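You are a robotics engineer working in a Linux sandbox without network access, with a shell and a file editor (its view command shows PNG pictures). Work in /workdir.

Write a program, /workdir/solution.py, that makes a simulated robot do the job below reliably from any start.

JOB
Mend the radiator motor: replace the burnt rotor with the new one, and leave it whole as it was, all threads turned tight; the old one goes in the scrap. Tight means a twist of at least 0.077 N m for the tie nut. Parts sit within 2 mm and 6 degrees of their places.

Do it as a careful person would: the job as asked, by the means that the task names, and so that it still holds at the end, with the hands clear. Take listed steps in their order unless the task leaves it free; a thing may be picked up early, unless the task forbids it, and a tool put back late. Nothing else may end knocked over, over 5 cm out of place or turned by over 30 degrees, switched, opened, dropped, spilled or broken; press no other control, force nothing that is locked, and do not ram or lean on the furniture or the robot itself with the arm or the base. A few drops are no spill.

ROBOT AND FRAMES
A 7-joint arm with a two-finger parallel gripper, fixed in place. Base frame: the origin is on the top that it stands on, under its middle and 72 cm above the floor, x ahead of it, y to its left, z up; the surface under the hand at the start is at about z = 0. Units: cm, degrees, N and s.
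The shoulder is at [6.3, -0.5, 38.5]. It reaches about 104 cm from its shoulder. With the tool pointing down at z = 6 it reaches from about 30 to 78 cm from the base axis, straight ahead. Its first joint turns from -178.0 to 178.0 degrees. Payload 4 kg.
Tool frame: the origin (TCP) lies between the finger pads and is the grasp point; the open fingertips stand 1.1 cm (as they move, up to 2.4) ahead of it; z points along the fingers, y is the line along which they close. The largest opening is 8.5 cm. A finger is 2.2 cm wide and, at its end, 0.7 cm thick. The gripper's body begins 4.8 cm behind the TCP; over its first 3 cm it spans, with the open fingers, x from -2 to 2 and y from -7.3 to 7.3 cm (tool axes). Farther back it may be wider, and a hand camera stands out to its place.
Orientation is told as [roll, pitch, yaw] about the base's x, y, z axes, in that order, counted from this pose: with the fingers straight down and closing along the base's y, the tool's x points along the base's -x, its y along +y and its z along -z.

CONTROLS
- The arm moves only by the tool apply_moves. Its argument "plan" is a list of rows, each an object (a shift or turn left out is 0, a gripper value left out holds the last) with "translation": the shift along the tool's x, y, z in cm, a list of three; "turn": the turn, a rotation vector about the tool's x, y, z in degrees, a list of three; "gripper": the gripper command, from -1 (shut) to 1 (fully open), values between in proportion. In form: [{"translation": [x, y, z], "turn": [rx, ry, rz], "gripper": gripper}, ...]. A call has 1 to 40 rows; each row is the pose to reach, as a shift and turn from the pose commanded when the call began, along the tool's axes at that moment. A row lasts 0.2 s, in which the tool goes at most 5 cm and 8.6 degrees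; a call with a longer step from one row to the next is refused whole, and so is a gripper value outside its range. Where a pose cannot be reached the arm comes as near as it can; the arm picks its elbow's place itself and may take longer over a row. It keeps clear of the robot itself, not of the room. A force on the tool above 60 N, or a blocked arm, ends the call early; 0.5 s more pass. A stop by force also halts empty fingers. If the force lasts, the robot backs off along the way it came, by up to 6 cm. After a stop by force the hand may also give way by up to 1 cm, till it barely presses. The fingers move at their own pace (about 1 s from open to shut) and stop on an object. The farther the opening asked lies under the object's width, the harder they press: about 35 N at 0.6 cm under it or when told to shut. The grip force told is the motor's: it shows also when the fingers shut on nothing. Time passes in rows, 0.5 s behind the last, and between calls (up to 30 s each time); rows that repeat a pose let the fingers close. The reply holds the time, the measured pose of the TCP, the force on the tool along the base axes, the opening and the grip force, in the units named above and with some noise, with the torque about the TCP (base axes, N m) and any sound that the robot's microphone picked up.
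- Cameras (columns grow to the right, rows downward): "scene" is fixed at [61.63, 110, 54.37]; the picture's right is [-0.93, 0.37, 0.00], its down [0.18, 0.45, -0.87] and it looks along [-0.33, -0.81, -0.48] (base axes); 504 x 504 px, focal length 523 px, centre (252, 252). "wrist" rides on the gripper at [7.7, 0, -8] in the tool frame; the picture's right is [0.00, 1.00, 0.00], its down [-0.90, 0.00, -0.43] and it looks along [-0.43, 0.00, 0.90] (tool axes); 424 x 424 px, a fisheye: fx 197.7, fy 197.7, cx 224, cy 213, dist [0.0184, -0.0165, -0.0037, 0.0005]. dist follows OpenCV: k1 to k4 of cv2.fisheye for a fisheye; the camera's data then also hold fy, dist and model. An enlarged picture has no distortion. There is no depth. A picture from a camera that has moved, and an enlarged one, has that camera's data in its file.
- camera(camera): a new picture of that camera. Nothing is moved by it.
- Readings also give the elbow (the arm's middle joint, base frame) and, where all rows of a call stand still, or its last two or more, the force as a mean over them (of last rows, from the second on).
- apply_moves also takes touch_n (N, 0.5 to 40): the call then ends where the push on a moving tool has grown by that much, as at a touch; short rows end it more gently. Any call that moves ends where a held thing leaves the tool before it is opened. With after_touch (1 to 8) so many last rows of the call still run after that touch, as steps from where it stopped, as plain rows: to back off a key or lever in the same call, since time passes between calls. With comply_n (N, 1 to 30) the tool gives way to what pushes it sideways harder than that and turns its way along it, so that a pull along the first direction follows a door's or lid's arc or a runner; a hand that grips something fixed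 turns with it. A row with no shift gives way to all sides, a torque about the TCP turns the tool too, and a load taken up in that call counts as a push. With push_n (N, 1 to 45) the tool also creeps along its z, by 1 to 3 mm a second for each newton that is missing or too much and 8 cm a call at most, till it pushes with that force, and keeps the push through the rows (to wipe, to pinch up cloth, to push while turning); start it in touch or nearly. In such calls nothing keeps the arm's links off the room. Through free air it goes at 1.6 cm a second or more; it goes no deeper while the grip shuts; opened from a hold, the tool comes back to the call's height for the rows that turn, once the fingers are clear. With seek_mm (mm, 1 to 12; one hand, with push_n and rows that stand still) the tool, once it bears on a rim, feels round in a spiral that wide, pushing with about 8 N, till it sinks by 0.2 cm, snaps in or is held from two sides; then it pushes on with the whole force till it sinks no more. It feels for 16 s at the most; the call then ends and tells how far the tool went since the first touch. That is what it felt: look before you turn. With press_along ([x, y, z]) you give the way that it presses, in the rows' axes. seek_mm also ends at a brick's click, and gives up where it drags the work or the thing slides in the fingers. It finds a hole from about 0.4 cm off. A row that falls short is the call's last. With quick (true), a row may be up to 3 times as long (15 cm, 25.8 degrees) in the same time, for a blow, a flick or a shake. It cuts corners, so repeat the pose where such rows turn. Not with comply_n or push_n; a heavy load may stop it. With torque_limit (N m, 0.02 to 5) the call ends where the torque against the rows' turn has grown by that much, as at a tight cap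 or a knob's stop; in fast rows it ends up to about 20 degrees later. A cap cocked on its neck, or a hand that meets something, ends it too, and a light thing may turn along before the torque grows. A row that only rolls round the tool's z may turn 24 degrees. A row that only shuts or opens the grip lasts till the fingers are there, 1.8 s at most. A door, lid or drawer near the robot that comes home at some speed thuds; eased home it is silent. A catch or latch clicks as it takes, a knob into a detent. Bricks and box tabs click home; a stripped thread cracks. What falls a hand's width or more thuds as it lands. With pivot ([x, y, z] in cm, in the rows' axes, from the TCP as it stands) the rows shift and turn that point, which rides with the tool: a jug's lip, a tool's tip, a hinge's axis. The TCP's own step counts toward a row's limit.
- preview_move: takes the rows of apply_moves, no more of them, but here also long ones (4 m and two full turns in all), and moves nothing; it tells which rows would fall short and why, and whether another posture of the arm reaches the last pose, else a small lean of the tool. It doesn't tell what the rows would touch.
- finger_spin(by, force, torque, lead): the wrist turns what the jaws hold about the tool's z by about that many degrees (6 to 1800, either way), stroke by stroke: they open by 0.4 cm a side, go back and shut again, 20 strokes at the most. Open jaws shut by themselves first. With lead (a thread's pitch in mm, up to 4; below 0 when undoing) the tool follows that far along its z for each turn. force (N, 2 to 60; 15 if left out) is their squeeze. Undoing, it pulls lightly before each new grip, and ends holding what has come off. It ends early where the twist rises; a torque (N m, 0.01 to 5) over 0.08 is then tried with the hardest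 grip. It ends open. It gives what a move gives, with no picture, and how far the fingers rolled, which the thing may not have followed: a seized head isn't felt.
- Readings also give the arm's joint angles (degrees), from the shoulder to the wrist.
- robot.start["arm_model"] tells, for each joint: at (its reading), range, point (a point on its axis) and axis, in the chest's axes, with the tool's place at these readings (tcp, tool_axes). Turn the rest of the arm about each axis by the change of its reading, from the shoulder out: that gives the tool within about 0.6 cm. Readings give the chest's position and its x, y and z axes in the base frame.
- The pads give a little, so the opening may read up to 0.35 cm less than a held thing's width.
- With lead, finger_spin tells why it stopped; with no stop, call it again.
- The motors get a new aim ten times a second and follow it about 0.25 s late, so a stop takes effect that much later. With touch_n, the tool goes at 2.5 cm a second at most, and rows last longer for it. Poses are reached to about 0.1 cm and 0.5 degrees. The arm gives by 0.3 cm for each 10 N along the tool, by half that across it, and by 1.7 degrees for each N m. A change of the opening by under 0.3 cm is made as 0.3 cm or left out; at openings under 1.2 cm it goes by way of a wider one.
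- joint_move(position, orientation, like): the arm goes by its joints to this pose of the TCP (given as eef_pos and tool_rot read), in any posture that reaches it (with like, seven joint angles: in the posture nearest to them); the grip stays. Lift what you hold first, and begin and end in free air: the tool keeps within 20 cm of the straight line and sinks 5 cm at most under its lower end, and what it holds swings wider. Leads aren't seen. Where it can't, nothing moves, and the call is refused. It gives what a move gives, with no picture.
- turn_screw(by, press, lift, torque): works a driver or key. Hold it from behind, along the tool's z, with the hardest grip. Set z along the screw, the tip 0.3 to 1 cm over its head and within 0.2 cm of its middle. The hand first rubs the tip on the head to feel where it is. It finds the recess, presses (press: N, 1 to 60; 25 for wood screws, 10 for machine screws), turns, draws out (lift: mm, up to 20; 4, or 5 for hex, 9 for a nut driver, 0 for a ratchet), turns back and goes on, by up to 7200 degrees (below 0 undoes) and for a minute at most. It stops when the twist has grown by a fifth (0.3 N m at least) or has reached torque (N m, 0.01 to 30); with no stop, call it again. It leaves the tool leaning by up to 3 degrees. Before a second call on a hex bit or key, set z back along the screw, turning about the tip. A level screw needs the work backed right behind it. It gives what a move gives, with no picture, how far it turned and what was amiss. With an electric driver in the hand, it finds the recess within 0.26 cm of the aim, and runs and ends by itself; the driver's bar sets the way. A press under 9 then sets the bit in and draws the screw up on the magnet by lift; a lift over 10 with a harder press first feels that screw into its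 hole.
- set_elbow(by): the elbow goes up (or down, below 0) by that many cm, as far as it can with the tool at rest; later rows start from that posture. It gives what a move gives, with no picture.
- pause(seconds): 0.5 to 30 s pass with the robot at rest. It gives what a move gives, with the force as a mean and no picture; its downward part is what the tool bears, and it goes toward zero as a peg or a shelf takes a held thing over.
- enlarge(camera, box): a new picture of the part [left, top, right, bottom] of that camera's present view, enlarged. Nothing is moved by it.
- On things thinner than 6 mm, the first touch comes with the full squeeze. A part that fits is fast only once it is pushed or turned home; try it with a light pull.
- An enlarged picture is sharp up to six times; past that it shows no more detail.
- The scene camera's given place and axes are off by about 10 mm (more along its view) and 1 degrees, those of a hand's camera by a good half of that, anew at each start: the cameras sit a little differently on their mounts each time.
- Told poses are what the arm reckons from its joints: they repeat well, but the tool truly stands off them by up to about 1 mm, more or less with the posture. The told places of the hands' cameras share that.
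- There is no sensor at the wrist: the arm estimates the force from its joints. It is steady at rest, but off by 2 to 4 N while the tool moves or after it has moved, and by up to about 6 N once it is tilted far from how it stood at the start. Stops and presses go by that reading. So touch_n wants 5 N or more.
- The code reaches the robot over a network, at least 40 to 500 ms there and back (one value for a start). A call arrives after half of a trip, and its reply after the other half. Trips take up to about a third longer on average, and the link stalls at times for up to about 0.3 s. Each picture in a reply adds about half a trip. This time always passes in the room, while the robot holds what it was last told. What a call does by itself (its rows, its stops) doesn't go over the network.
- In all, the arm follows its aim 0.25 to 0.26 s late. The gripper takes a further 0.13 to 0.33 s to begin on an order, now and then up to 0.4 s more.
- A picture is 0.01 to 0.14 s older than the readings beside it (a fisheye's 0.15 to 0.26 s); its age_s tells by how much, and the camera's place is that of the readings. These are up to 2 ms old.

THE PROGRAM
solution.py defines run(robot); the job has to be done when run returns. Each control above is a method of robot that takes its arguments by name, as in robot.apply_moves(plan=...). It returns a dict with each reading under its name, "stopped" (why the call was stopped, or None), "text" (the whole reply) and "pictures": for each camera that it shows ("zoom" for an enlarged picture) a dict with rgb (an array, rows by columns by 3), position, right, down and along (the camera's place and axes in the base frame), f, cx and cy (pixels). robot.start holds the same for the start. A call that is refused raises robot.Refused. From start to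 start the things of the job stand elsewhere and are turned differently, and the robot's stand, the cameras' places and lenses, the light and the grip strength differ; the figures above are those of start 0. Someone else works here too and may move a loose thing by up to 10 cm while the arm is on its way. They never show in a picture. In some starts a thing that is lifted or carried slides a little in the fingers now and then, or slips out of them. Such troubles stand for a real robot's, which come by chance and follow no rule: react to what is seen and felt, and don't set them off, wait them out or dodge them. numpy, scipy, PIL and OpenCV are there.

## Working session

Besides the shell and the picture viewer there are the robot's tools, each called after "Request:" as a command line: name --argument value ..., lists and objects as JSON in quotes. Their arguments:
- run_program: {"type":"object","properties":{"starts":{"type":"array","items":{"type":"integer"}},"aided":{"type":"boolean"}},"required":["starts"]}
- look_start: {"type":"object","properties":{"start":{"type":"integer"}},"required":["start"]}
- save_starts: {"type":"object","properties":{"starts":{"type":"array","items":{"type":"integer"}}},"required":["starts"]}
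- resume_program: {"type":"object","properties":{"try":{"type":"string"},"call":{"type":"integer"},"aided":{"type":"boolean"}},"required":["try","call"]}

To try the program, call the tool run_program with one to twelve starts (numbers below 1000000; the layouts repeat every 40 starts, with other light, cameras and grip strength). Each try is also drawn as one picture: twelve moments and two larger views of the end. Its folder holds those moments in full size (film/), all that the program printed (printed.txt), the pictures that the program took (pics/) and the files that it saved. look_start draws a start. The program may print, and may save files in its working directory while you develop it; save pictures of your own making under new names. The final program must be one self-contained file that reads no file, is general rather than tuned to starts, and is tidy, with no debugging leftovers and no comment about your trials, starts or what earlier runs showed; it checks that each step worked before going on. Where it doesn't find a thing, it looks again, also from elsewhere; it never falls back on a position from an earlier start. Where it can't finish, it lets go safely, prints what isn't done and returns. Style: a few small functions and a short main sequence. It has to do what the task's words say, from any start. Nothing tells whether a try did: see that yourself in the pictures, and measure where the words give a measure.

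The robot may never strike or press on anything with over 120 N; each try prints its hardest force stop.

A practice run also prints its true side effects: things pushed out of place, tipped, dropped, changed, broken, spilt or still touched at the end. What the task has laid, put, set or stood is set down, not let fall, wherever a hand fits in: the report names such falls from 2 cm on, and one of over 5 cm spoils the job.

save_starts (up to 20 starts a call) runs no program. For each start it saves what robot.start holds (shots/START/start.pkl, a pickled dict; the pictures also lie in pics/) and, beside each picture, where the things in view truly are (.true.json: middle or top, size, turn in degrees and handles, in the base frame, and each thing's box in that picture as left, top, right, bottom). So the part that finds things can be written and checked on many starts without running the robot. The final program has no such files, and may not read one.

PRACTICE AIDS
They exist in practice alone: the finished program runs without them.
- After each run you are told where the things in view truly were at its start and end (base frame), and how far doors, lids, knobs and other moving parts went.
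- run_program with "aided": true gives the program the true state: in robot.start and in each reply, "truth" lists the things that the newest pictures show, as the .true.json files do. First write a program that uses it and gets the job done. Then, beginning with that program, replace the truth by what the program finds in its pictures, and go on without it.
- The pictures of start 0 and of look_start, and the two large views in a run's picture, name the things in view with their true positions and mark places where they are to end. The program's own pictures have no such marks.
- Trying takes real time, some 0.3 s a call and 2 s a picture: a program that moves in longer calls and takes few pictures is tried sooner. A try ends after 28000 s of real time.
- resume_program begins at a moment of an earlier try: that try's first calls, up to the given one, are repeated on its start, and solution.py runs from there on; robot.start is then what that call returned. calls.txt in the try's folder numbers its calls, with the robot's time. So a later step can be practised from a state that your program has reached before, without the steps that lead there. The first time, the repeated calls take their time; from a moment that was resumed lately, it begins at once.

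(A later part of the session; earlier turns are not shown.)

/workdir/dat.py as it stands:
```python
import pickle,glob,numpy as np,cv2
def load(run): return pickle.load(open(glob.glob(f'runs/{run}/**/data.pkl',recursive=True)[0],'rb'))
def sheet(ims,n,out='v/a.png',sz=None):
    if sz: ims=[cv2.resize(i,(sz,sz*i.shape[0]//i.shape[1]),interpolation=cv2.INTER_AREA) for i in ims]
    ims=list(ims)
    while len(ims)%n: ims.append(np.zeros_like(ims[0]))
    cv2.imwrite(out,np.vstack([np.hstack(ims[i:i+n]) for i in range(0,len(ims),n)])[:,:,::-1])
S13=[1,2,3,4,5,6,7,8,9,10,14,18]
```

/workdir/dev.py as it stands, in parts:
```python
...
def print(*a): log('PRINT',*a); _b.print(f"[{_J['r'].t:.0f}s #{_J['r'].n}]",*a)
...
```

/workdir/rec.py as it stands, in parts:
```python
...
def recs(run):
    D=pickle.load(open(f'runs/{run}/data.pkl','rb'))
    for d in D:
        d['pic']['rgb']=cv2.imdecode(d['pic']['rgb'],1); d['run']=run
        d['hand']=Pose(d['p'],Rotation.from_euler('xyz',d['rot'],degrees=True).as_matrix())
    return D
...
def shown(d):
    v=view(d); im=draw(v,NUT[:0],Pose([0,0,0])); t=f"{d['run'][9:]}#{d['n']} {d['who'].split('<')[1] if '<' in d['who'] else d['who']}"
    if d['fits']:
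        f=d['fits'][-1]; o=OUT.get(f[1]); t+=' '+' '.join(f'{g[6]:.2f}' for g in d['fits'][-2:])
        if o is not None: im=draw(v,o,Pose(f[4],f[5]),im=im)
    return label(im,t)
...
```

```bash
cd /workdir; cat src/f_find.py
```

```text
# ---------------------------------------------------------------- finding the motor and its parts

FOUND = 0.35    # the least score of an outline that is really there


class Job:
    def __init__(self, robot):
        self.robot, self.hand, self.parts = robot, Hand(robot), motor_parts()
        self.motor = self.survey = None
        self.bumped = []    # grips on the way to which the hand met something

    def seat(self, part):
        return self.motor @ Pose(part.seat)

    def over_motor(self, x, y, z, turn=0.0):
        """A pose of the hand in the motor's frame; with no turn the fingers close along the studs."""
        return self.motor @ Pose([x, y, z], 90.0 + turn)

    def in_motor(self, part, pose=None):
        pose = pose or part.pose
        return pose is not None and pose.tilt < 20 and pose.z > 1.1 and apart(pose.place, self.seat(part).place) < 1.0

    def floor(self, place):
        """The height of what a thing at this place stands on, beside the motor."""
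        return BASE_PLATE[2] if (np.abs(self.motor.inverse() @ place)[:2] < BASE_PLATE[:2]).all() else 0.0


def motor_guesses(job):
    """Places where the motor may be: from the first pictures, then from a sweep round the robot."""
    for camera in ("wrist", "scene"):
        yield from blue_places(View(job.robot.start["pictures"][camera]))[:1]
    ahead = bearing(job.hand.first_pose.place - SHOULDER)
    for turn in (0, -40, 40):
        job.hand.fly(Pose(SHOULDER + 42 * heading(ahead + turn), ahead + turn + 180).at_height(45))
        yield from blue_places(job.hand.look())[:2]


def find_motor(job):
    """Finds the motor by its cover, and counts its x axis the way that suits the wrist."""
    hand = job.hand
    for guess in motor_guesses(job):
        yaw = hand.aim.yaw if strain(Pose(guess, hand.aim.yaw))[6] < 0.9 else 180
        hand.fly(Pose(guess, yaw).at_height(SURVEY_HEIGHT))
        near = Pose(guess).at_height(9.6)
        cover, score = match(hand.zoom(near @ (UP * 2.7), 17), COVER, near, 10, 90)
        if score > FOUND:
            choices = [(cover @ spin(turn)).at_height(0) for turn in (0, 180)]
            job.motor = min(choices, key=lambda motor: strain(motor @ Pose(UP * 20, 90))[6])
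            return calibrate(job)
    raise Trouble("the motor was not found")


def calibrate(job):
    """Looks at the tie nuts from several sides, to learn how the camera sits and where the motor is."""
    hand, sights = job.hand, []
    way = -np.sign(posture(job.over_motor(0, 0, 22))[6])

    def misfit(values):
        motor, gaps = job.motor @ Pose([*values[6:8], 0], values[8]), []
        for picture, x, pixel in sights:
            view, top = View(picture, values[:6]), motor @ [x, 0, STUD_TOP]
            gaps += list((view.pixels(top) - pixel) * view.pixel_size(top))
        return np.r_[gaps, 0.02 * values[:6], 0.01 * values[6:]]

    for x, y, z, turn in ((0, 0, 22, 0), (0, 0, 22, 80), (0, 0, 22, 160), (0, 7, 21, 0), (-5, -1, 29, 0), (5, 3, 25, 0)):
        hand.fly(job.over_motor(x, y, z, way * turn))
        for stud in STUDS:
            near = job.motor @ Pose([stud, 0, TIGHT_NUT])
            view = hand.zoom(near @ UP, 3.0)
            pose, score = match(view, NUT_TOP, near, 2.0, 30)
            if score > FOUND:
                sights.append((view.picture, stud, view.pixels(refine(view, NUT_TOP, pose, (1, 0, 10))[0] @ UP)))
        fit = least_squares(misfit, np.r_[hand.mount, 0, 0, 0], loss="soft_l1", f_scale=0.04)
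        hand.mount, job.motor = fit.x[:6], job.motor @ Pose([*fit.x[6:8], 0], fit.x[8])
    if np.count_nonzero(np.abs(fit.fun[:-9]) < 0.06) < 19:
        raise Trouble("the views of the tie nuts do not agree")
    for part in job.parts[:-1]:
        part.pose = job.seat(part).at_height(TIGHT_NUT if part.outline is NUT else part.seat[2])


def take_survey(job, x=0.0, y=0.0):
    """Looks over the bench from above the motor."""
    job.hand.fly(job.over_motor(x, y, SURVEY_HEIGHT))
    survey = job.survey = Survey(job.hand.look(), job.motor)
    for part in sorted(job.parts, key=lambda part: part.height):
        if part.pose and not part.held and not job.in_motor(part):
            survey.know(part.pose @ part.middle, part.radius + 1.0, part.height)
    survey.size_up()


def recognise(job, part, guess, doubt):
    """Looks for the part close to a guess, in each way that it may lie: (its pose, how well it fits, up to 1)."""
    seated = job.in_motor(part, guess)
    outline = SHAFT if seated and part.outline is ROTOR else part.outline
    view = job.hand.zoom(guess @ outline[:, :3].mean(0), size_of(outline) + doubt)
    middle, fits = Pose(guess @ part.middle, guess.yaw), []
    floor = max(middle.z - part.rest(guess.tilt), job.floor(middle.place))
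    for tilt in (0,) if seated else part.tilts:
        near = middle.at_height(floor + part.rest(tilt)) @ lean(tilt) @ Pose(-part.middle)
        pose, score = match(view, outline, near, doubt, 90 if on_side(tilt) else part.period / 2)
        pose, share = refine(view, outline, pose, (0.3, 4 * (part.period == 180), 10 * bool(part.period or tilt)))
        fits.append((pose, (score + share) / 2))
    pose, fit = max(fits, key=itemgetter(1))
    inside = pose @ (part.middle + 0.88 * (view.facing(outline, pose)[:, :3] - part.middle))
    right_tint = part.outline is ROTOR or tinted(view.tints_at(inside), part.tint, 0.2).mean() > 0.3
    for other in job.parts:
        if other.outline is part.outline and other is not part and other.pose and not other.held:
            here, there = view.pixels([pose @ part.middle, other.pose @ part.middle])
            fit *= apart(here, there) * view.pixel_size(pose.place) > 0.9
    return pose, fit if right_tint else fit - 0.15


def sightings(job, part):
    """What looks like the part in enlarged pictures of the motor's top and of the bench: (merit, pose)."""
    tiles = [(job.motor @ [x, y, 0], 12) for x, y in product((-40, -20, 0, 20, 40), (-10, 10, 28))]
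    patches = [patch for centre, reach in [(job.motor @ (UP * part.seat[2]), 7)] + tiles
               for patch in blobs(job.hand.zoom(centre + part.middle, reach), centre + part.middle, reach, part)]
    for _, place in sorted(patches, key=itemgetter(0), reverse=True)[:12]:
        if apart(place, SHOULDER) < 80:
            pose, fit = recognise(job, part, Pose(place - part.middle), 0.4 + 0.5 * part.radius)
            clutter = 1 - job.survey.read(job.survey.bare, pose.place + circle(2.2, 0)[:, :3]).mean()
            yield fit - 0.3 * part.small * clutter, pose


def search(job, part):
    """Poses in which a part that has gone astray may be, as seen from several places; the doubtful ones come last."""
    doubtful = []
    for x, y in ((0, 0), (12, -9), (-12, -9), (0, 10)):
        if strain(job.over_motor(x, y, SURVEY_HEIGHT)).max() < 0.97:
            take_survey(job, x, y)
            seen = sorted(sightings(job, part), key=itemgetter(0), reverse=True)
            yield from (pose for merit, pose in seen if merit > 0.56)
            doubtful += [(merit, pose) for merit, pose in seen if 0.25 < merit <= 0.56]
    take_survey(job)
    yield from (pose for _, pose in sorted(doubtful, key=itemgetter(0), reverse=True)[:8])


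def grips(job, part, pose, yaw):
    """The poses of the hand in which it can take a part at this pose, the easiest and nearest to this yaw first."""
    def cost(grip):
        turns_it_over = bool(part.period) and on_side(pose.tilt) and grip.axes[:, 0] @ pose.axes[:, 2] > 0
        bumps = sum(apart(grip.place, other.place) < 2 and np.linalg.norm(turn_of(grip.axes.T @ other.axes)) < 10
                    for other in job.bumped)
        slant = abs(grip.tilt - 28 * (pose.tilt > 45))
        return 0.25 * slant + 0.006 * abs(wrap(grip.yaw - yaw)) + 15 * turns_it_over + 20 * bumps

    if job.in_motor(part, pose):
        turn = wrap(pose.yaw - job.motor.yaw, part.period) if part.period else 0.0
        return [Pose(pose @ (UP * part.grip), job.motor.yaw + 90 + turn)]
    return job.survey.by_ease((small_grips if part.small else big_grips)(part, pose), part.width + 1.6, cost)


def big_grips(part, pose):
    for turn, angle in product(range(0, 360, int(part.period) or 20), (0, 10, 18) if part.outline is ROTOR else (0,)):
        yield pose @ Pose(UP * (part.grip - 1.5), 90 + turn) @ lean(angle) @ Pose(UP * (1.5 + 0.02 * angle))


def small_grips(part, pose):
    """Grips from above, or leaning: to get past something, or to tip an upset part over afterwards."""
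    floor = max((pose @ part.middle)[2] - part.rest(pose.tilt), 0)
    first, step = (bearing(pose.axes[:, 2]), 180) if on_side(pose.tilt) else (pose.yaw + 90, int(part.period) or 20)
    for turn, angle in product(range(0, 360, step), (0, -15, -28)):
        grip = Pose(pose @ part.middle, first + turn) @ lean(angle) @ Pose([-0.02 * angle, 0, 2.4])
        yield grip.shifted(UP * (floor + (0.2 if pose.tilt > 45 else 0.28) - (grip @ [-1.1, 0, -2.4])[2]))


def standoff(part):
    """How far back from its grip the fingertips are clear of a part."""
    return part.height - part.grip + 3.3


def hover(job, part, guess):
    """Goes to where the camera has a close view of a part, and measures it; tells whether it is there."""
    if not job.in_motor(part, guess):
        job.survey.know(guess @ part.middle, part.radius + 1.0, part.height)
    for grip in grips(job, part, guess, job.motor.yaw + 90)[:1]:
        job.hand.rise()
        job.hand.grip(max(part.width + 1.6, min(2 * part.radius, FULLY_OPEN)))
        job.bumped.append(grip)
        job.hand.fly(grip @ Pose([2.5, 0, standoff(part) + 2.7]))
        job.bumped.pop()
        pose, fit = recognise(job, part, guess, 2.5 if part.outline is ROTOR and guess.z < 1 else 1.2)
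        if fit > 0.55:
            part.pose = pose
            return True
    return False


def locate(job, part):
    """Finds the part: where it was last, on its seat if it may have fallen there, or anywhere else."""
    guesses = [part.pose] if part.pose else []
    if part.pose and part.pose.z < 1 and apart(part.pose.place, job.seat(part).place) < 4:
        guesses = [job.seat(part)]
    if not any(hover(job, part, guess) for guess in chain(guesses, search(job, part))):
        raise Trouble(f"the {part.name} was not found")


def measure_in_hand(job, part):
    """Sees how the part sits in the fingers. It may have slid down, which a small one shows by its place alone."""
    hand, fits = job.hand, []
    near = hand.pose @ part.held
    view = hand.zoom(near @ part.outline[:, :3].mean(0), part.radius + 1.0)
    for slide in (0.0, 0.3, 0.6):
        pose = match(view, part.outline, near.shifted(-UP * slide), 0.9, 4 if part.period else 0)[0]
        for _ in range(2):
            pose, share = refine(view, part.outline, pose, (0.3 * (not part.small), 2.5, 5 * bool(part.period)))
        oddness = 0.1 * slide + part.small * (0.2 * slide + apart(pose @ part.middle, near @ part.middle))
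        fits.append((share - oddness, share, pose))
    _, share, pose = max(fits, key=itemgetter(0))
    if share > 0.4:
        part.held = hand.pose.inverse() @ pose


def find_tray(job):
    survey = job.survey
    red = ndimage.gaussian_filter(tinted(survey.tints, RED, 0.45) * 1.0, 12)
    for index in peaks(red, 15, 0.25):
        near = Pose(survey.points[index], job.motor.yaw)
        tray, score = match(job.hand.zoom(near @ (UP * 3), 15), TRAY, near, 4, 90)
        if score > FOUND:
            return tray
    raise Trouble("the scrap tray was not found")
```

```bash
cd /workdir; cat src/g_job.py; cat dev.py x3.py build.sh lg.sh
```

```text
# ---------------------------------------------------------------- handling

TIGHT = 0.14    # N m
TIP_OVER = 66   # the turn that tips an upset part onto its next face


def straddle(job, part):
    """Finds the part and brings the open fingers round it."""
    hand = job.hand
    locate(job, part)
    for grip in grips(job, part, part.pose, hand.aim.yaw)[:1]:
        above = grip @ Pose(UP * standoff(part))
        job.bumped.append(grip)
        if abs(wrap(grip.yaw - hand.aim.yaw)) > 35 or abs(grip.tilt - hand.aim.tilt) > 5:
            hand.fly(above)
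        hand.grip(part.width + 1.6)
        hand.approach(above)
        hand.approach(grip)
        return job.bumped.pop()
    raise Trouble(f"the hand can't get at the {part.name}")


def take_hold(job, part):
    """Closes the fingers on a part; a nut on its stud is turned off it."""
    hand = job.hand
    for _ in range(7):
        straddle(job, part)
        if part.outline is not NUT or not job.in_motor(part):
            return hand.grip(0)
        stopped = hand.twist(-1800)
        part.pose = hand.pose @ Pose(-UP * part.grip, -90)
        if "still held" in stopped:
            return
    raise Trouble(f"the {part.name} does not come off")


def pick(job, part):
    """Takes hold of a part and lifts it free."""
    hand = job.hand
    if hand.part is part:
        return
    take_hold(job, part)
    if abs(hand.opening - part.width) > 0.35:
        raise Trouble(f"the fingers did not close on the {part.name}")
    if part.period != 180 and part.pose.tilt < 45:
        part.pose = part.pose @ spin(wrap((part.pose.inverse() @ hand.pose).yaw - 90))
    hand.part, part.held = part, hand.pose.inverse() @ part.pose
    lift = max(part.entry + 0.6 - part.pose.z, 0.5) if job.in_motor(part) else 3.5 if part.outline is ROTOR else 0.5
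    if hand.move(hand.aim.shifted(UP * lift), step=0.5, touch=25):
        raise Trouble(f"the {part.name} is stuck")


def let_go(job, part):
    hand = job.hand
    hand.release()
    hand.grip(part.width + 1.6)
    hand.move(hand.aim @ Pose(UP * standoff(part)), step=0.8)


def stance_for(part):
    """The pose of the hand that sets the held part down at the origin: as it stood, or tipped over if it was upset."""
    points = part.held @ [[x, y, z] for x, y, _ in part.outline[:, :3] for z in (0, part.height)]
    stance = Pose([0, 0, 0], part.held.axes.T)
    if part.pose.tilt > 45:
        stance = lean(min(TIP_OVER - (part.pose @ part.held.inverse()).tilt, 50))
        points = np.vstack([points, [1.15, 0, -2.8]])   # the lower corner of the fingertips
    stance = spin(-stance.yaw) @ stance
    return stance.shifted(-(stance @ part.held @ part.middle) * [1, 1, 0] - UP * (stance @ points)[:, 2].min())


def spots_for(job, part):
    """Where the hand can set the held part down, and still leave room for bigger ones that are to come off."""
    survey = deepcopy(job.survey)
    *loose_parts, burnt_rotor, _ = job.parts
    for other in loose_parts:
        if job.in_motor(burnt_rotor) and job.in_motor(other) and other.radius > part.radius + 1:
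            grip = Pose(UP * other.grip)
            for spot in survey.free_spots(other, grip, grip.inverse() @ spin(-90), job.over_motor(0, 0, 17))[:1]:
                survey.reserve(spot.place, other.radius - 0.5, other.height)
    return survey.free_spots(part, stance_for(part), part.held, job.hand.aim)


def set_aside(job, part):
    """Sets the held part down on the bench, and looks at it there."""
    hand = job.hand
    above = hand.carry([spot.shifted(UP * 2.5) for spot in spots_for(job, part)])
    if hand.lower(above.z - 2.5) > 1.0:
        raise Trouble(f"something is under the {part.name}")
    let_go(job, part)
    part.pose = Pose(part.pose @ part.middle, part.pose.yaw).at_height(0)
    locate(job, part)


def park(job, part):
    """Takes a part off the motor, or from where it has fallen, and stands it on the bench."""
    for _ in range(6):
        if not part.held:
            take_survey(job)
        pick(job, part)
        set_aside(job, part)
        if part.pose.tilt < 45:
            return
    raise Trouble(f"the {part.name} does not stand upright")


def tray_is_filled(job, tray):
    return tinted(job.survey.read(job.survey.tints, tray @ grid(12, 0.5)), RED, 0.45).mean() < 0.85


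def lay_down(hand, rotor):
    """With the rotor's foot on the tray's floor, draws its head over till it lies; it turns in the fingers."""
    length, way = -rotor.held.z, heading(bearing(hand.aim.axes[:, 2]))
    slope = np.arccos(min((hand.pose.z - TRAY_FLOOR - 0.3) / length, 1))
    arc = [length * (way * np.sin(angle) + UP * np.cos(angle)) for angle in np.linspace(slope, np.radians(50), 3)]
    for start, end in zip(arc, arc[1:]):
        hand.move(hand.aim.shifted(end - start), step=0.4, touch=15)


def scrap(job, rotor):
    """Lays the rotor into the tray."""
    hand = job.hand
    take_survey(job)
    tray = find_tray(job)
    if rotor.held or job.in_motor(rotor) or not tray_is_filled(job, tray):
        pick(job, rotor)
        poses = [tray @ spin(turn) @ Pose([-5.2 * side, 0, -1.5]) @ lean(30 * side) @ Pose(UP * rotor.grip)
                 for turn in range(0, 360, 15) for side in (1, -1)]
        lows = job.survey.by_ease(poses, rotor.width + 1.6, lambda pose: 0.006 * abs(wrap(pose.yaw - hand.aim.yaw)))
        above = hand.carry([pose.shifted(UP * 7) for pose in lows])
        hand.move(above.shifted(-UP * 6), step=0.3, touch=7)
        if hand.pose.z > TRAY_FLOOR + rotor.grip + 1.0:
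            raise Trouble("the rotor met something over the tray")
        lay_down(hand, rotor)
        let_go(job, rotor)
        take_survey(job)
        if not tray_is_filled(job, find_tray(job)):
            raise Trouble("the rotor is not in the tray")


def pick_squarely(job, part):
    """Picks a part; a small one that can only be taken askew is first stood in the open."""
    for _ in range(4):
        if not part.held:
            take_survey(job)
        pick(job, part)
        if not part.small or part.held.tilt < 10:
            return
        park(job, part)
    raise Trouble(f"the {part.name} can't be taken squarely")


def insert(job, part):
    """Takes up a part and lowers it onto its seat in the motor."""
    hand = job.hand
    pick_squarely(job, part)
    for _ in range(3):
        hand.carry([(job.seat(part).at_height(OVER_STUDS) @ part.held.inverse())])
        measure_in_hand(job, part)
        goal = job.seat(part) @ part.held.inverse()
        hand.move(goal.at_height(hand.aim.z), step=1.5)
        hand.move(goal.shifted(UP * (part.entry + 0.5 - part.seat[2])), step=1.5)
        if hand.lower(goal.z) > 0.2:
            hand.feel_for_hole()
        if hand.pose.z < goal.z + 0.2 or hand.lower(goal.z) < 0.2:
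            return
    raise Trouble(f"the {part.name} does not go home")


def sits_home(job, part, z):
    """Looks whether a part is in its place in the motor, with its foot at the height z."""
    seat = job.seat(part).at_height(z)
    return (hover(job, part, seat) and apart(part.pose.place, seat.place) < 0.25 and abs(part.pose.z - z) < 0.3
            and part.pose.tilt < 3)


def fit(job, part):
    """Puts a part into its place in the motor."""
    insert(job, part)
    let_go(job, part)
    if not sits_home(job, part, part.seat[2]):
        raise Trouble(f"the {part.name} does not sit in its place")


def screw_on(job, nut):
    """Puts a nut on its stud and turns it down till it is tight, and stays so at a second try."""
    hand, stops = job.hand, 0
    for _ in range(10):
        if job.in_motor(nut) and not nut.held:
            straddle(job, nut)
        if nut.held or not job.in_motor(nut):
            insert(job, nut)
            hand.release()
            stops = 0
        stops += "twist" in hand.twist(180 if stops else 1800, torque=TIGHT)
        nut.pose = nut.pose.at_height(hand.pose.z - nut.grip)
        if stops == 2:
            break
    else:
        raise Trouble(f"the {nut.name} does not get tight")
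    if not sits_home(job, nut, TIGHT_NUT):
        park(job, nut)
        raise Trouble(f"the {nut.name} got tight before it was down")


# ---------------------------------------------------------------- the job

def attempt(job, step, *arguments):
    """Does a step, and starts it anew after trouble; tells whether it got done."""
    for _ in range(6):
        try:
            step(job, *arguments)
            return True
        except (Trouble, job.robot.Refused) as trouble:
            print(f"{step.__name__}: {trouble}")
            if not job.hand.part:
                job.hand.grip(job.hand.opening + 1.5)
    return False


def clear_away(job):
    """Sets down what is still held, and takes the hand out of the way."""
    hand = job.hand
    if hand.part:
        with suppress(Trouble, job.robot.Refused):
            set_aside(job, hand.part)
    if hand.part:
        hand.move(hand.aim.at_height(2.5), step=0.5, touch=8)
        let_go(job, hand.part)
    hand.rise()


def run(robot):
    job = Job(robot)
    first_nut, second_nut, cover, spacer, plate, burnt_rotor, new_rotor = job.parts
    steps = [(find_motor,), (park, first_nut), (park, second_nut), (park, cover), (park, spacer), (park, plate),
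             (scrap, burnt_rotor), (fit, new_rotor), (fit, plate), (fit, spacer), (fit, cover),
             (screw_on, first_nut), (screw_on, second_nut)]
    while steps and attempt(job, *steps[0]):
        steps.pop(0)
    attempt(job, clear_away)
    undone = [" ".join([step.__name__, *(part.name for part in parts)]) for step, *parts in steps]
    print("Not done: " + ", ".join(undone) if undone else "The motor is mended.")


# ================= development harness (not part of the final program) =================
import pickle as _pickle, time as _time, builtins as _b, traceback as _tb, sys as _sys
_LOG=open('log.txt','w'); _REC=[]; _J={}
def log(*a): _b.print(*a,file=_LOG,flush=True)
def print(*a): log('PRINT',*a); _b.print(f"[{_J['r'].t:.0f}s #{_J['r'].n}]",*a)
def _f(x,n=2): return '['+' '.join(f'{v:.{n}f}' for v in np.ravel(x))+']'
def _who():
    f=_sys._getframe(2); out=[]
    while f and len(out)<3:
        n=f.f_code.co_name
        if not n.startswith(('_','<')) and n not in('attempt','run','wrapped'): out.append(n)
        f=f.f_back
    return '<'.join(out)
def _rel(p):
    j=_J.get('job'); 
    if j is None or j.motor is None: return f'{_f(p.place)} y{p.yaw:.1f} t{p.tilt:.1f}'
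    q=j.motor.inverse()@p; return f'm{_f(q.place)} y{q.yaw:.1f} t{q.tilt:.1f}'
class _Robot:
    def __init__(s,r): s.r=r; s.start=r.start; s.Refused=r.Refused; s.n=0; s.t=0; s.truth=r.start.get('truth'); s.last=r.start
    def __getattr__(s,name):
        def _call(**kw):
            try: r=getattr(s.r,name)(**kw)
            except s.Refused as e: log('REFUSED',name,e,{k:v for k,v in kw.items() if k!='plan'}); raise
            s.n+=1
            if 'truth' in r: s.truth=r['truth']
            if 'eef_pos' in r:
                s.t=r['time']; s.last=r
            if name in('camera','enlarge'):
                pic=list(r['pictures'].values())[0]
                _REC.append(dict(n=s.n,who=_who(),pic={**pic,'rgb':cv2.imencode('.png',pic['rgb'])[1]},p=s.last['eef_pos'],rot=s.last['tool_rot'],w=s.last['grip_width'],truth=s.truth,mount=_J['job'].hand.mount.copy() if 'job' in _J else None,fits=[]))
            elif name=='preview_move':
                if 'would fall short' in r: log('PREVIEW',r['text'][:150])
            else:
                p=Pose(r['eef_pos'],Rotation.from_euler('xyz',r['tool_rot'],degrees=True).as_matrix())
                extra=[l for l in r['text'].split('\n') if not l.startswith(('joints allow','stopped')) and l.split(':')[0] not in('time','eef_pos','tool_rot','wrist_force','ft_torque','grip_width','gripper_force','joint angles','elbow','chest position','chest axes','mean force','stopped','joints allow')]
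                m=_J['job'].motor if 'job' in _J else None; ey=abs((m.inverse()@r['elbow'])[1]) if m else 0; el=f' ELBOW{ey:.0f}' if ey>33 else ''
                st=(r['stopped'] or '').replace("the force on the tool changed by as much as was asked; the commanded pose now lies on the row's line, as far along as the tool got",'TOUCH')
                log(f"#{s.n} {s.t:.0f}s {name[:6]} {_who()} {_rel(p)} F{_f(r['wrist_force'],0)} w{r['grip_width']} q{_f(np.array(r['joint angles'])[[2,6]],0)}{el}",st,*[e[:160] for e in extra if not e.startswith(('hardest','stops so far'))])
                if 'leant' in r['text']: print('LEANT',_who(),[l for l in extra if 'leant' in l])
            return r
        return _call
def _truth(name):
    T=_J['r'].truth or []
    return [t for t in T if t['name']==name and 'centre' in t]
_NAMES={id(NUT):'tie nut',id(NUT_TOP):'tie nut',id(COVER):'end cover',id(SPACER):'white spacer',id(PLATE):'brush plate',id(ROTOR):'rotor',id(SHAFT):'rotor',id(TRAY):'scrap tray'}
def _cmp(outline,pose):
    n=_NAMES.get(id(outline),'?'); T=_truth(n) if n!='rotor' else _truth('new rotor')+_truth('burnt rotor')
    if not T or _J['job'].motor is None: return n
    h=T[0]['size'][2]/2; c=pose@(UP*h); t=min(T,key=lambda t:np.linalg.norm(c-t['centre']))
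    return f"{n} err{_f((c-t['centre'])@_J['job'].motor.axes)} dyaw{wrap(pose.yaw-t['yaw'],60 if n=='tie nut' else 180):.1f} ttilt{t.get('tilt')}"
_match,_refine=match,refine
def match(view,outline,near,*a,**k):
    p,s=_match(view,outline,near,*a,**k); _REC[-1]['fits'].append(('match',_NAMES.get(id(outline)),near.place,near.axes,p.place,p.axes,s,a))
    if 'recognise' not in _who() and 'measure' not in _who(): log(f'   match #{_J["r"].n} {_who()} {_NAMES.get(id(outline))} score {s:.2f} {_rel(p)}')
    return p,s
def refine(view,outline,pose,slack,*a,**k):
    p,s=_refine(view,outline,pose,slack,*a,**k); _REC[-1]['fits'].append(('refine',_NAMES.get(id(outline)),pose.place,pose.axes,p.place,p.axes,s,slack))
    if 'recognise' not in _who() and 'measure' not in _who(): log(f'   refine share {s:.2f} {_rel(p)} {_cmp(outline,p)}')
    return p,s
_mih=measure_in_hand
def measure_in_hand(job,part,*a,**k):
    h=part.held; r=_mih(job,part,*a,**k); g=part.held
    if g: log(f'   HELD {part.name} {_f(g.place)} moved {_f(g.place-h.place)} turned {_f(Rotation.from_matrix(g.axes@h.axes.T).as_rotvec(degrees=True),1)} share {max(f[6] for f in _REC[-1]["fits"] if f[0]=="refine"):.2f} {_cmp(part.outline,job.hand.pose@g)}')
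    return r
_recognise=recognise
def recognise(job,part,guess,doubt):
    r=_recognise(job,part,guess,doubt); log(f'   RECOG {part.name} fit {r[1]:.2f} {_rel(r[0])} {_cmp(part.outline,r[0])}'); return r
_Job=Job
def Job(robot):
    _J['job']=_Job(robot); return _J['job']
_attempt=attempt
def attempt(job,step,*a):
    log('=====',step.__name__,*[p.name for p in a],f'real {_time.time()-_J["t0"]:.0f}')
    r=_attempt(job,step,*a)
    if step.__name__=='find_motor': log('mount',_f(job.hand.mount),'motor',_f(job.motor.place),round(job.motor.yaw,2))
    _pickle.dump(_REC,open('data.pkl','wb'))
    if _STOP==(step.__name__,*[p.name for p in a]): raise KeyboardInterrupt
    return r
_run=run
_STOP=None
def run(robot):
    _J['r']=_Robot(robot); _J['t0']=_time.time()
    try: _run(_J['r'])
    except KeyboardInterrupt: pass
    except Exception: log(_tb.format_exc()); _b.print(_tb.format_exc()[-200:])
    finally: _pickle.dump(_REC,open('data.pkl','wb')); log('real',_time.time()-_J['t0'])

# ---- practice drill: let a part fall somewhere on a carry, then have the program fetch it
import random as _random
_TN={'first tie nut':'tie nut','second tie nut':'tie nut','spacer':'white spacer'}
def _where(job,part):
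    job.robot.camera(camera='scene')
    T=_truth(_TN.get(part.name,part.name))
    T=[t for t in T if not any(o is not part and o.outline is part.outline and o.pose and np.linalg.norm(o.pose@o.middle-t['centre'])<0.6 for o in job.parts)]
    return f"{_f(job.motor.inverse()@T[0]['centre'],1)} t{T[0]['tilt']}" if T else 'unseen'
def _drill(job,part,rng,askew):
    hand=job.hand
    if not attempt(job,pick_squarely,part): return False
    t=rng.uniform(0.1,1); seat=job.seat(part).place
    goal=Pose(seat+(hand.aim.place-seat)*t,hand.aim.yaw).at_height(OVER_STUDS+part.grip)
    if askew:
        st=lean(48); st=st.shifted(-(st@part.held@part.middle)+UP*1.2); h=rng.uniform(0.5,3)
        spots=[p for p in job.survey.free_spots(part,st,part.held,job.over_motor(rng.uniform(-20,20),rng.uniform(-5,15),17,rng.uniform(-60,60))) if (job.motor.inverse()@p.place)[1]>-13 or rng.random()<0.3]
        try: hand.carry([p.shifted(UP*h) for p in spots])
        except Trouble as e: print('drill',e)
    else: hand.follow(hand.route(goal,goal.z))
    hand.release(); hand.grip(part.width+1.6); job.robot.pause(seconds=2)
    part.pose=Pose(part.pose.place,part.pose.yaw).at_height(0)
    hand.rise(); t0=job.robot.t; n0=job.robot.n; w=_where(job,part)
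    if '-7' in w.split(']')[0].split()[-1] or '-6' in w.split(']')[0].split()[-1]: print('DRILL floor',part.name,w); return False
    ok=attempt(job,pick_squarely,part) and attempt(job,park,part)
    print('DRILL',part.name,f'#{n0}','askew' if askew else f't={t:.1f}',w,'OK' if ok else 'FAILED',f'{job.robot.t-t0:.0f}s')
    return ok
def _run(robot):
    job=Job(robot); rng=_random.Random(int(abs(robot.start['eef_pos'][0])*1000)+_SEED)
    n1,n2,cover,spacer,plate,burnt,new=job.parts
    if not(attempt(job,find_motor) and attempt(job,park,n1)): return
    for k in range(_N[0]):
        if not _drill(job,n1,rng,k%2==0): break
    if job.hand.part: return
    if not(attempt(job,park,n2) and attempt(job,park,cover) and attempt(job,park,spacer)): return
    for k in range(_N[1]):
        if not _drill(job,spacer,rng,k%2==0): break
    if job.hand.part: return
    for k in range(_N[2]):
        if not _drill(job,cover,rng,False): break
    if job.hand.part or not _N[3] or not attempt(job,park,plate): return
    for k in range(_N[3]):
        if not _drill(job,plate,rng,False): break
    attempt(job,clear_away)
# usage: build.sh [dev] [extra python line]
cat src/[a-z]_*.py > solution.py
if [ "$1" = dev ]; then cat dev.py >> solution.py; echo "$2" >> solution.py; fi
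python -c "import solution" && rm -f log.txt; wc -l solution.py
# lg.sh run from to [width] : compact log
awk "/$2/,/$3/" runs/$1/log.txt | sed -e "s/ *joints allow.*//" -e 's/apply_ move<//' -e 's/apply_ //' -e 's/measure<//' | grep -v "${5:-^#[0-9]* [0-9]*s \(rise\|grip<hover\|joint_\|fly\|settle\)}" | cut -c1-${4:-130}
```

```bash
cd /workdir; grep -n "" runs/026_start4/log.txt | awk -F'#' '{n=$2+0} n>=745 && n<=790 || /RECOG/ && p {print; p=(n<=790)} {if(n>790)p=0}' | cut -c1-200 | head -70; cat runs/026_start4/printed.txt | head -40; cat t30.py t26.py rec.py
```

```text
596:#745 1216s joint_ fly<hover<locate m[-11.79 16.85 19.98] y75.1 t0.1 F[1 0 0] w3.4 q[1 81] 
597:#746 1222s apply_ move<approach<fly m[-11.77 16.81 6.94] y75.1 t0.1 F[-0 -0 0] w3.4 q[0 81] 
598:   RECOG spacer fit 0.90 m[-12.44 14.41 -0.04] y25.0 t0.0 white spacer err[0.10 -0.12 -0.04] dyaw58.9 ttilt0
601:#748 1224s apply_ move<rise<fly m[-11.74 16.78 19.97] y75.2 t0.1 F[0 0 -0] w3.4 q[0 81] 
602:#749 1226s joint_ fly<take_survey<pick_squarely m[0.00 0.01 38.05] y89.9 t0.0 F[1 -0 1] w3.4 q[-0 76] 
603:#750 1227s apply_ move<fly<take_survey m[-0.04 0.04 38.00] y89.9 t0.1 F[1 -0 1] w3.4 q[-0 76] 
604:#752 1228s apply_ grip<hover<locate m[-0.04 0.04 38.01] y89.9 t0.1 F[1 -0 1] w3.4 q[-0 76] 
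605:#753 1230s joint_ fly<hover<locate m[-11.81 16.83 19.85] y75.2 t0.1 F[0 -0 0] w3.4 q[-2 80] 
606:#754 1236s apply_ move<approach<fly m[-11.78 16.82 6.94] y75.2 t0.1 F[2 -1 0] w3.4 q[-2 79] 
607:   RECOG spacer fit 0.91 m[-12.46 14.41 -0.03] y25.0 t0.0 white spacer err[0.08 -0.11 -0.03] dyaw58.9 ttilt0
608:#756 1237s apply_ grip<straddle<take_hold m[-11.79 16.82 6.97] y75.2 t0.1 F[2 -1 0] w3.4 q[-2 79] 
609:#757 1240s apply_ move<approach<straddle m[-12.47 14.41 4.28] y75.2 t0.0 F[0 -0 0] w3.4 q[-2 76] 
610:#758 1241s apply_ move<approach<straddle m[-12.52 14.42 2.67] y75.2 t0.1 F[0 -1 2] w3.4 q[-2 76] 
611:#759 1243s apply_ grip<take_hold<pick m[-12.51 14.43 2.66] y75.2 t0.1 F[0 -1 2] w1.8 q[-2 76] 
612:#760 1244s apply_ move<pick<pick_squarely m[-12.50 14.42 3.16] y75.2 t0.1 F[1 -0 -0] w1.8 q[-2 76] 
613:#761 1246s apply_ move<follow m[-12.46 14.43 17.15] y75.2 t0.1 F[0 1 1] w1.8 q[-2 77] 
614:#762 1247s apply_ move<follow m[-5.81 6.68 17.10] y75.2 t0.1 F[-0 -0 1] w1.8 q[-1 69] 
615:#763 1248s apply_ grip m[-5.82 6.69 17.10] y75.2 t0.1 F[-0 -0 1] w3.35 q[-1 69]  heard: thud
616:#764 1251s pause  m[-5.82 6.69 17.10] y75.2 t0.1 F[-0 -0 1] w3.35 q[-1 69] 
617:#765 1252s apply_ move<rise m[-5.80 6.72 19.89] y75.2 t0.1 F[0 -0 0] w3.35 q[-2 69] 
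619:#767 1254s joint_ fly<take_survey<pick_squarely m[0.07 -0.03 38.05] y90.2 t0.0 F[-0 -0 -1] w3.35 q[-0 76] 
620:#768 1255s apply_ move<fly<take_survey m[0.04 -0.01 38.01] y90.1 t0.1 F[-0 -0 -1] w3.35 q[-0 76] 
621:#770 1256s apply_ grip<hover<locate m[0.04 -0.01 38.02] y90.1 t0.1 F[-0 -0 -1] w3.35 q[-0 76] 
622:#771 1262s joint_ fly<hover<locate m[-5.13 6.01 19.87] y-44.8 t15.0 F[0 1 1] w3.35 q[-0 -39] 
623:#772 1268s apply_ move<approach<fly m[-5.27 5.85 7.98] y-44.6 t14.9 F[-0 1 4] w3.35 q[-1 -36] 
624:   RECOG spacer fit 0.10 m[-6.54 6.85 1.25] y75.5 t90.0 white spacer err[2.33 -5.48 0.75] dyaw59.4 ttilt0
625:#774 1270s apply_ move<rise<fly m[-5.06 6.01 19.91] y-44.7 t15.0 F[1 0 0] w3.35 q[-0 -39]  heard: thud, thud
626:#775 1277s joint_ fly<take_survey<search m[0.00 -0.01 37.97] y90.1 t0.2 F[1 0 -1] w3.35 q[-2 75] 
627:#776 1278s apply_ move<fly<take_survey m[0.00 -0.01 37.95] y90.1 t0.2 F[1 0 -1] w3.35 q[-2 75] 
628:   RECOG spacer fit 0.60 m[-7.94 -5.60 0.80] y88.9 t90.0 white spacer err[1.05 -17.94 0.30] dyaw72.8 ttilt0
629:   RECOG spacer fit 0.54 m[7.68 -5.61 0.80] y90.1 t90.0 white spacer err[16.68 -17.95 0.30] dyaw74.0 ttilt0
630:   RECOG spacer fit 0.74 m[-8.94 11.86 -0.38] y135.1 t0.0 white spacer err[0.06 0.02 -0.38] dyaw-61.0 ttilt0
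631:   RECOG spacer fit 0.40 m[-23.04 -9.52 0.00] y-143.5 t90.0 white spacer err[-14.44 -21.67 -0.50] dyaw20.4 ttilt0
632:   RECOG spacer fit 0.73 m[-8.94 11.87 -0.34] y135.1 t0.0 white spacer err[0.06 0.02 -0.34] dyaw-61.0 ttilt0
633:   RECOG spacer fit 0.48 m[-8.55 5.20 0.80] y52.0 t90.0 white spacer err[0.75 -6.25 0.30] dyaw35.9 ttilt0
634:   RECOG spacer fit 0.57 m[-8.02 -5.59 0.80] y87.6 t90.0 white spacer err[0.96 -17.93 0.30] dyaw71.5 ttilt0
635:   RECOG spacer fit 0.48 m[-8.45 5.04 0.95] y63.2 t90.0 white spacer err[0.78 -6.35 0.45] dyaw47.1 ttilt0
636:   RECOG spacer fit 0.46 m[8.52 5.12 0.81] y119.3 t90.0 white spacer err[17.28 -6.29 0.31] dyaw-76.8 ttilt0
637:   RECOG spacer fit 0.10 m[-11.13 1.44 0.90] y-176.0 t90.0 white spacer err[-2.63 -10.44 0.40] dyaw-12.1 ttilt0
638:   RECOG spacer fit 0.38 m[4.25 1.07 1.67] y164.4 t90.0 white spacer err[12.76 -10.64 1.17] dyaw-31.7 ttilt0
675:PRINT DRILL spacer #765 t=0.5 [-9.0 11.8 0.5] t0 OK 92s
[382s #128] DRILL first tie nut #100 askew [-16.2 -12.7 0.5] t0 OK 48s
[489s #296] DRILL first tie nut #146 t=0.3 [2.2 -3.4 12.9] t0 OK 75s
[572s #345] DRILL first tie nut #318 askew [-15.8 -12.7 0.5] t0 OK 44s
[679s #516] DRILL first tie nut #363 t=0.3 [2.4 -3.3 12.9] t0 OK 73s
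[980s #584] park: the end cover has left the fingers
[1152s #708] pick_squarely: the hand met something on its way
[1174s #720] pick_squarely: the hand met something on its way
[1222s #747] DRILL spacer #663 askew [-11.5 6.5 0.5] t0 OK 108s
[1296s #811] pick_squarely: the hand met something on its way
[1344s #840] DRILL spacer #765 t=0.5 [-9.0 11.8 0.5] t0 OK 92s
[1437s #912] pick_squarely: the fingers did not close on the spacer
[1521s #955] pick_squarely: the hand met something on its way
[1570s #984] DRILL spacer #865 askew [-7.4 15.4 0.9] t90 OK 180s
from rec import *
import sys
from t26 import motor_of
run,name,a,b=sys.argv[1],sys.argv[2],int(sys.argv[3]),int(sys.argv[4]); m=motor_of(run); last=None
for d in recs(run):
    if a<=d['n']<=b:
        s=[(tuple((m.inverse()@t['centre']).round(1).tolist()),t['tilt'],t['yaw']) for t in d['truth'] if t['name']==name and 'centre' in t and t['centre'][2]<11]
        if s and s!=last: print(d['n'],s); last=s
from rec import *
import sys,re
def motor_of(run):
    l=[l for l in open(f'runs/{run}/log.txt') if l.startswith('mount')][0]; x=[float(v) for v in re.findall(r'-?\d+\.\d+',l)]
    return Pose(x[6:9],x[9])
def survey_of(run,n):
    d=[d for d in recs(run) if d['n']==n][0]; m=motor_of(run); v=view(d); s=Survey(v,m)
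    for t in d['truth']:
        if t['name'] in('tie nut','end cover','white spacer','brush plate','new rotor') and 'centre' in t and apart(t['centre'],m.place)>7:
            s.know(np.array(t['centre']),max(t['size'][:2])/2+1,t['size'][2])
    s.size_up(); return s,v,d
def pic(s,v):
    im=v.flatten(s.motor,s.CELLS,s.CELL)[0].clip(0,255).astype(np.uint8)
    h=cv2.applyColorMap((np.sqrt(s.heights/30)*255).astype(np.uint8),cv2.COLORMAP_TURBO)[:,:,::-1]
    return [np.ascontiguousarray(np.rot90(cv2.resize(a,None,fx=2,fy=2,interpolation=cv2.INTER_NEAREST)))[40:420,10:510] for a in(im,h)]
if __name__=='__main__':
    ims=[]
    for a in sys.argv[1:]:
        run,n=a.split(':'); ims+=pic(*survey_of(run,int(n))[:2])
    sheet(ims,2)
import glob,pickle,json,time
for f in sorted(glob.glob('src/[a-z]_*.py')): exec(open(f).read())
from dat import sheet
np.set_printoptions(precision=3,suppress=True,linewidth=170)
OUT={'tie nut':NUT,'end cover':COVER,'white spacer':SPACER,'brush plate':PLATE,'rotor':ROTOR,'scrap tray':TRAY}
def recs(run):
    D=pickle.load(open(f'runs/{run}/data.pkl','rb'))
    for d in D:
        d['pic']['rgb']=cv2.imdecode(d['pic']['rgb'],1); d['run']=run
        d['hand']=Pose(d['p'],Rotation.from_euler('xyz',d['rot'],degrees=True).as_matrix())
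    return D
def allrecs(pat): return [d for r in sorted(glob.glob('runs/'+pat)) for d in recs(r[5:])]
def view(d):
    v=View(d['pic'],d['mount'])
    for box in finger_boxes(d['w']): v.hide(d['hand']@list(product(*box)))
    return v
def draw(v,outline,pose,col=(255,0,255),im=None):
    if im is None:
        im=v.picture['rgb'].copy(); e=v.usable^cv2.erode(v.usable,np.ones((3,3),np.uint8)); im[e>0]=(0,255,255)
    for u,w in np.clip(v.pixels(pose@outline[:,:3]),-999,999): cv2.circle(im,(int((u-.5)*16),int((w-.5)*16)),14,col,-1,cv2.LINE_AA,4)
    return im
def label(im,t):
    im=np.ascontiguousarray(im); cv2.putText(im,t,(3,14),0,0.5,(0,0,0),3); cv2.putText(im,t,(3,14),0,0.5,(255,255,0),1); return im
def shown(d):
    v=view(d); im=draw(v,NUT[:0],Pose([0,0,0])); t=f"{d['run'][9:]}#{d['n']} {d['who'].split('<')[1] if '<' in d['who'] else d['who']}"
    if d['fits']:
        f=d['fits'][-1]; o=OUT.get(f[1]); t+=' '+' '.join(f'{g[6]:.2f}' for g in d['fits'][-2:])
        if o is not None: im=draw(v,o,Pose(f[4],f[5]),im=im)
    return label(im,t)
def tru(d,name,near=None):
    T=[t for t in d['truth'] if t['name']==name and 'centre' in t]
    if not T: return None
    return T[0] if near is None else min(T,key=lambda t:np.linalg.norm(np.array(t['centre'])-near))
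```

```bash
cd /workdir; python t30.py 026_start4 "new rotor" 0 2000; python t26.py 026_start4:769 026_start4:700; python - <<'E'
from rec import *
D=recs('026_start4')
print([d['n'] for d in D if 660<d['n']<780])
E
```

```text
3 [((-0.9, 11.0, 5.5), 0, -54.0)]
773 [((-1.3, 10.8, 5.5), 4, -54.0)]
777 [((-285.2, 357.9, -68.1), 70, -25.0)]
778 [((-278.4, 355.4, -68.1), 91, -130.0)]
779 [((-276.3, 353.9, -68.1), 113, -127.0)]
780 [((-273.7, 352.8, -68.0), 121, -108.0)]
781 [((-271.2, 352.7, -68.1), 103, -41.0)]
782 [((-268.7, 352.6, -68.0), 83, 14.0)]
783 [((-266.4, 352.3, -68.0), 66, 23.0)]
784 [((-263.9, 351.6, -68.0), 64, 23.0)]
785 [((-261.9, 350.5, -68.0), 78, 28.0)]
786 [((-260.1, 349.4, -68.1), 93, 67.0)]
787 [((-257.9, 348.0, -68.1), 114, 177.0)]
788 [((-255.8, 347.0, -68.0), 120, -174.0)]
789 [((-253.5, 346.8, -68.1), 105, -171.0)]
790 [((-251.1, 346.5, -68.0), 86, -178.0)]
791 [((-249.2, 346.1, -68.1), 73, 162.0)]
792 [((-247.2, 345.7, -68.0), 64, 109.0)]
793 [((-244.7, 344.5, -68.0), 71, 58.0)]
794 [((-242.9, 343.5, -68.0), 85, 46.0)]
795 [((-238.8, 340.8, -68.0), 119, 55.0)]
796 [((-233.9, 339.8, -68.0), 92, 179.0)]
797 [((-227.9, 338.0, -68.0), 67, -164.0)]
798 [((-223.5, 335.2, -68.1), 98, -5.0)]
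799 [((-219.3, 332.8, -68.1), 114, 7.0)]
800 [((-214.5, 331.6, -68.0), 81, -10.0)]
801 [((-210.1, 329.9, -68.1), 68, -126.0)]
802 [((-206.9, 328.0, -68.1), 87, -141.0)]
803 [((-203.8, 325.4, -68.1), 118, -123.0)]
804 [((-200.5, 324.7, -68.1), 103, -45.0)]
808 [((-170.5, 300.8, -68.4), 127, 127.0)]
[664, 667, 671, 675, 676, 677, 678, 679, 680, 681, 682, 683, 684, 685, 686, 687, 688, 689, 690, 691, 692, 693, 694, 695, 696, 697, 698, 699, 700, 701, 705, 713, 717, 725, 729, 747, 751, 755, 766, 769, 773, 777, 778, 779]Traceback (most recent call last):
  File "/workdir/t26.py", line 19, in <module>
    run,n=a.split(':'); ims+=pic(*survey_of(run,int(n))[:2])
                                  ~~~~~~~~~^^^^^^^^^^^^
  File "/workdir/t26.py", line 7, in survey_of
    d=[d for d in recs(run) if d['n']==n][0]; m=motor_of(run); v=view(d); s=Survey(v,m)
                                                                            ~~~~~~^^^^^
  File "<string>", line 18, in __init__
rec.Trouble: the bench does not show
```

```bash
cd /workdir; python t26.py 026_start4:769 026_start4:751; python - <<'E'
from rec import *
import shutil
shutil.copy('v/a.png','v/b.png')
D=recs('026_start4')
sheet([shown(d) for d in D if d['n'] in (766,773,705,717,729,755)],3)
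E
```

```text
Traceback (most recent call last):
  File "<stdin>", line 5, in <module>
  File "/workdir/dat.py", line 7, in sheet
    cv2.imwrite(out,np.vstack([np.hstack(ims[i:i+n]) for i in range(0,len(ims),n)])[:,:,::-1])
                               ~~~~~~~~~^^^^^^^^^^^^
ValueError: all the input array dimensions except for the concatenation axis must match exactly, but along dimension 0, the array at index 0 has size 424 and the array at index 1 has size 504
```

View /workdir/v/b.png

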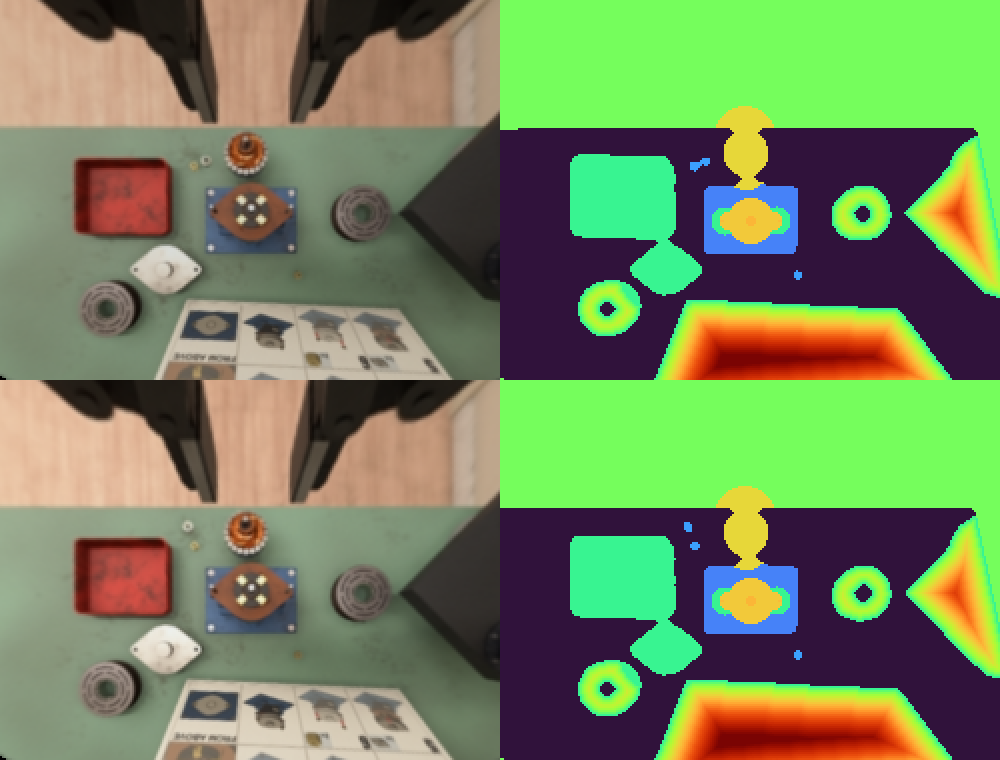

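View /workdir/v/a.png

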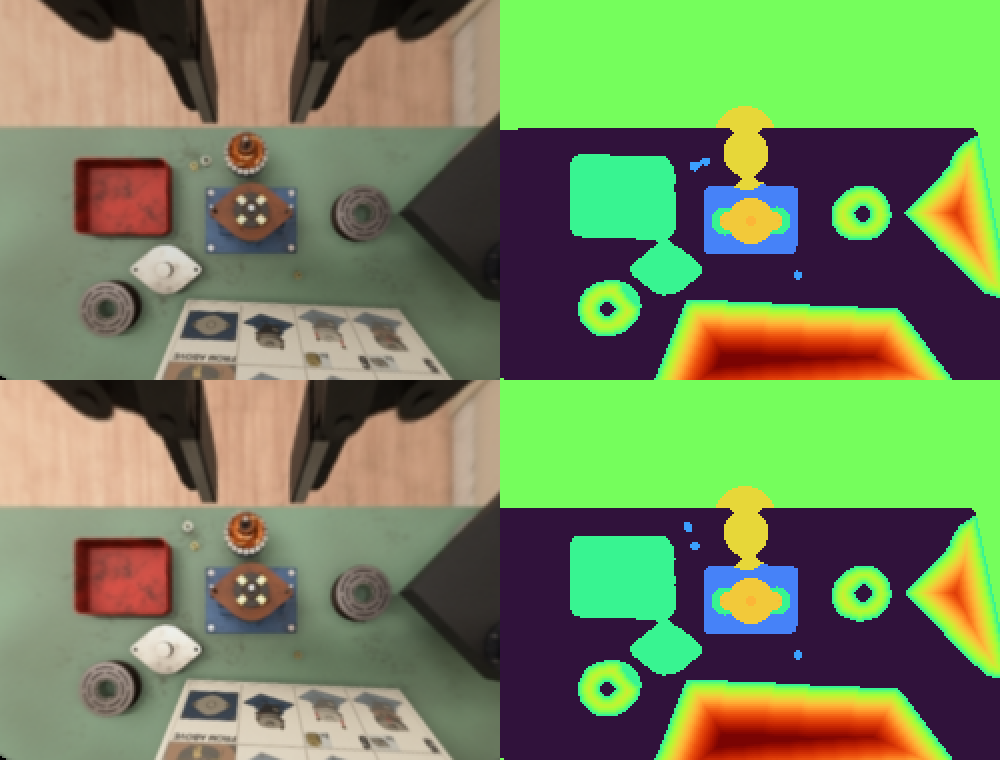

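```bash
cd /workdir; for r in $(ls runs | grep -E "^0(1[0-9]|2[0-4])_"); do grep -B1 "PRINT.*left the fingers" runs/$r/log.txt 2>/dev/null | grep "^#" | sed -e "s/^/$r /" | cut -c1-150; done; ls runs | grep -E "^0(1[0-9]|2[0-4])_" | cut -c1-3 | uniq -c
```

```text
016_start0 #129 572s apply_ move<pick<park m[0.05 -0.01 19.43] y89.9 t0.2 F[-1 -0 -3] w0.0 q[-0 -60] stopped in row 10: the held thing left the tool; 
016_start12 #161 664s apply_ move<park m[15.16 -14.91 5.21] y89.9 t0.5 F[-1 -0 2] w0.0 q[-0 37] stopped in row 3: the held thing left the tool; the co
016_start31 #59 299s joint_ fly<park m[0.17 -8.96 18.80] y143.0 t0.0 F[-1 -3 -1] w0.0 q[-10 -9] the held thing left the tool; the commanded pose is no
016_start37 #132 624s apply_ move<fly<park m[-15.96 -11.23 10.26] y90.0 t0.1 F[-0 2 2] w0.0 q[1 -43] stopped in row 6: the held thing left the tool; t
022_start8 #366 905s apply_ move<follow<carry m[13.98 11.65 19.31] y59.9 t1.2 F[-1 2 -2] w0.0 q[2 -113] stopped in row 4: the held thing left the tool
024_start11 #187 707s apply_ move<follow<carry m[0.01 0.05 16.58] y90.1 t0.1 F[0 -1 -0] w0.0 q[-0 68] stopped in row 1: the held thing left the tool; 
024_start12 #348 960s apply_ move<follow<carry m[-14.84 10.37 17.60] y90.2 t0.7 F[-0 1 0] w0.0 q[-0 79] stopped in row 4: the held thing left the tool
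024_start2 #357 932s apply_ move<follow<carry m[-2.70 8.53 17.08] y16.6 t0.1 F[0 -0 -1] w0.0 q[-8 -2] stopped in row 6: the held thing left the tool; 
      1 010
      1 011
      1 012
     12 013
      2 014
      4 015
     12 016
     12 017
      1 018
      4 019
      2 020
      1 021
     12 022
      1 023
     12 024
```

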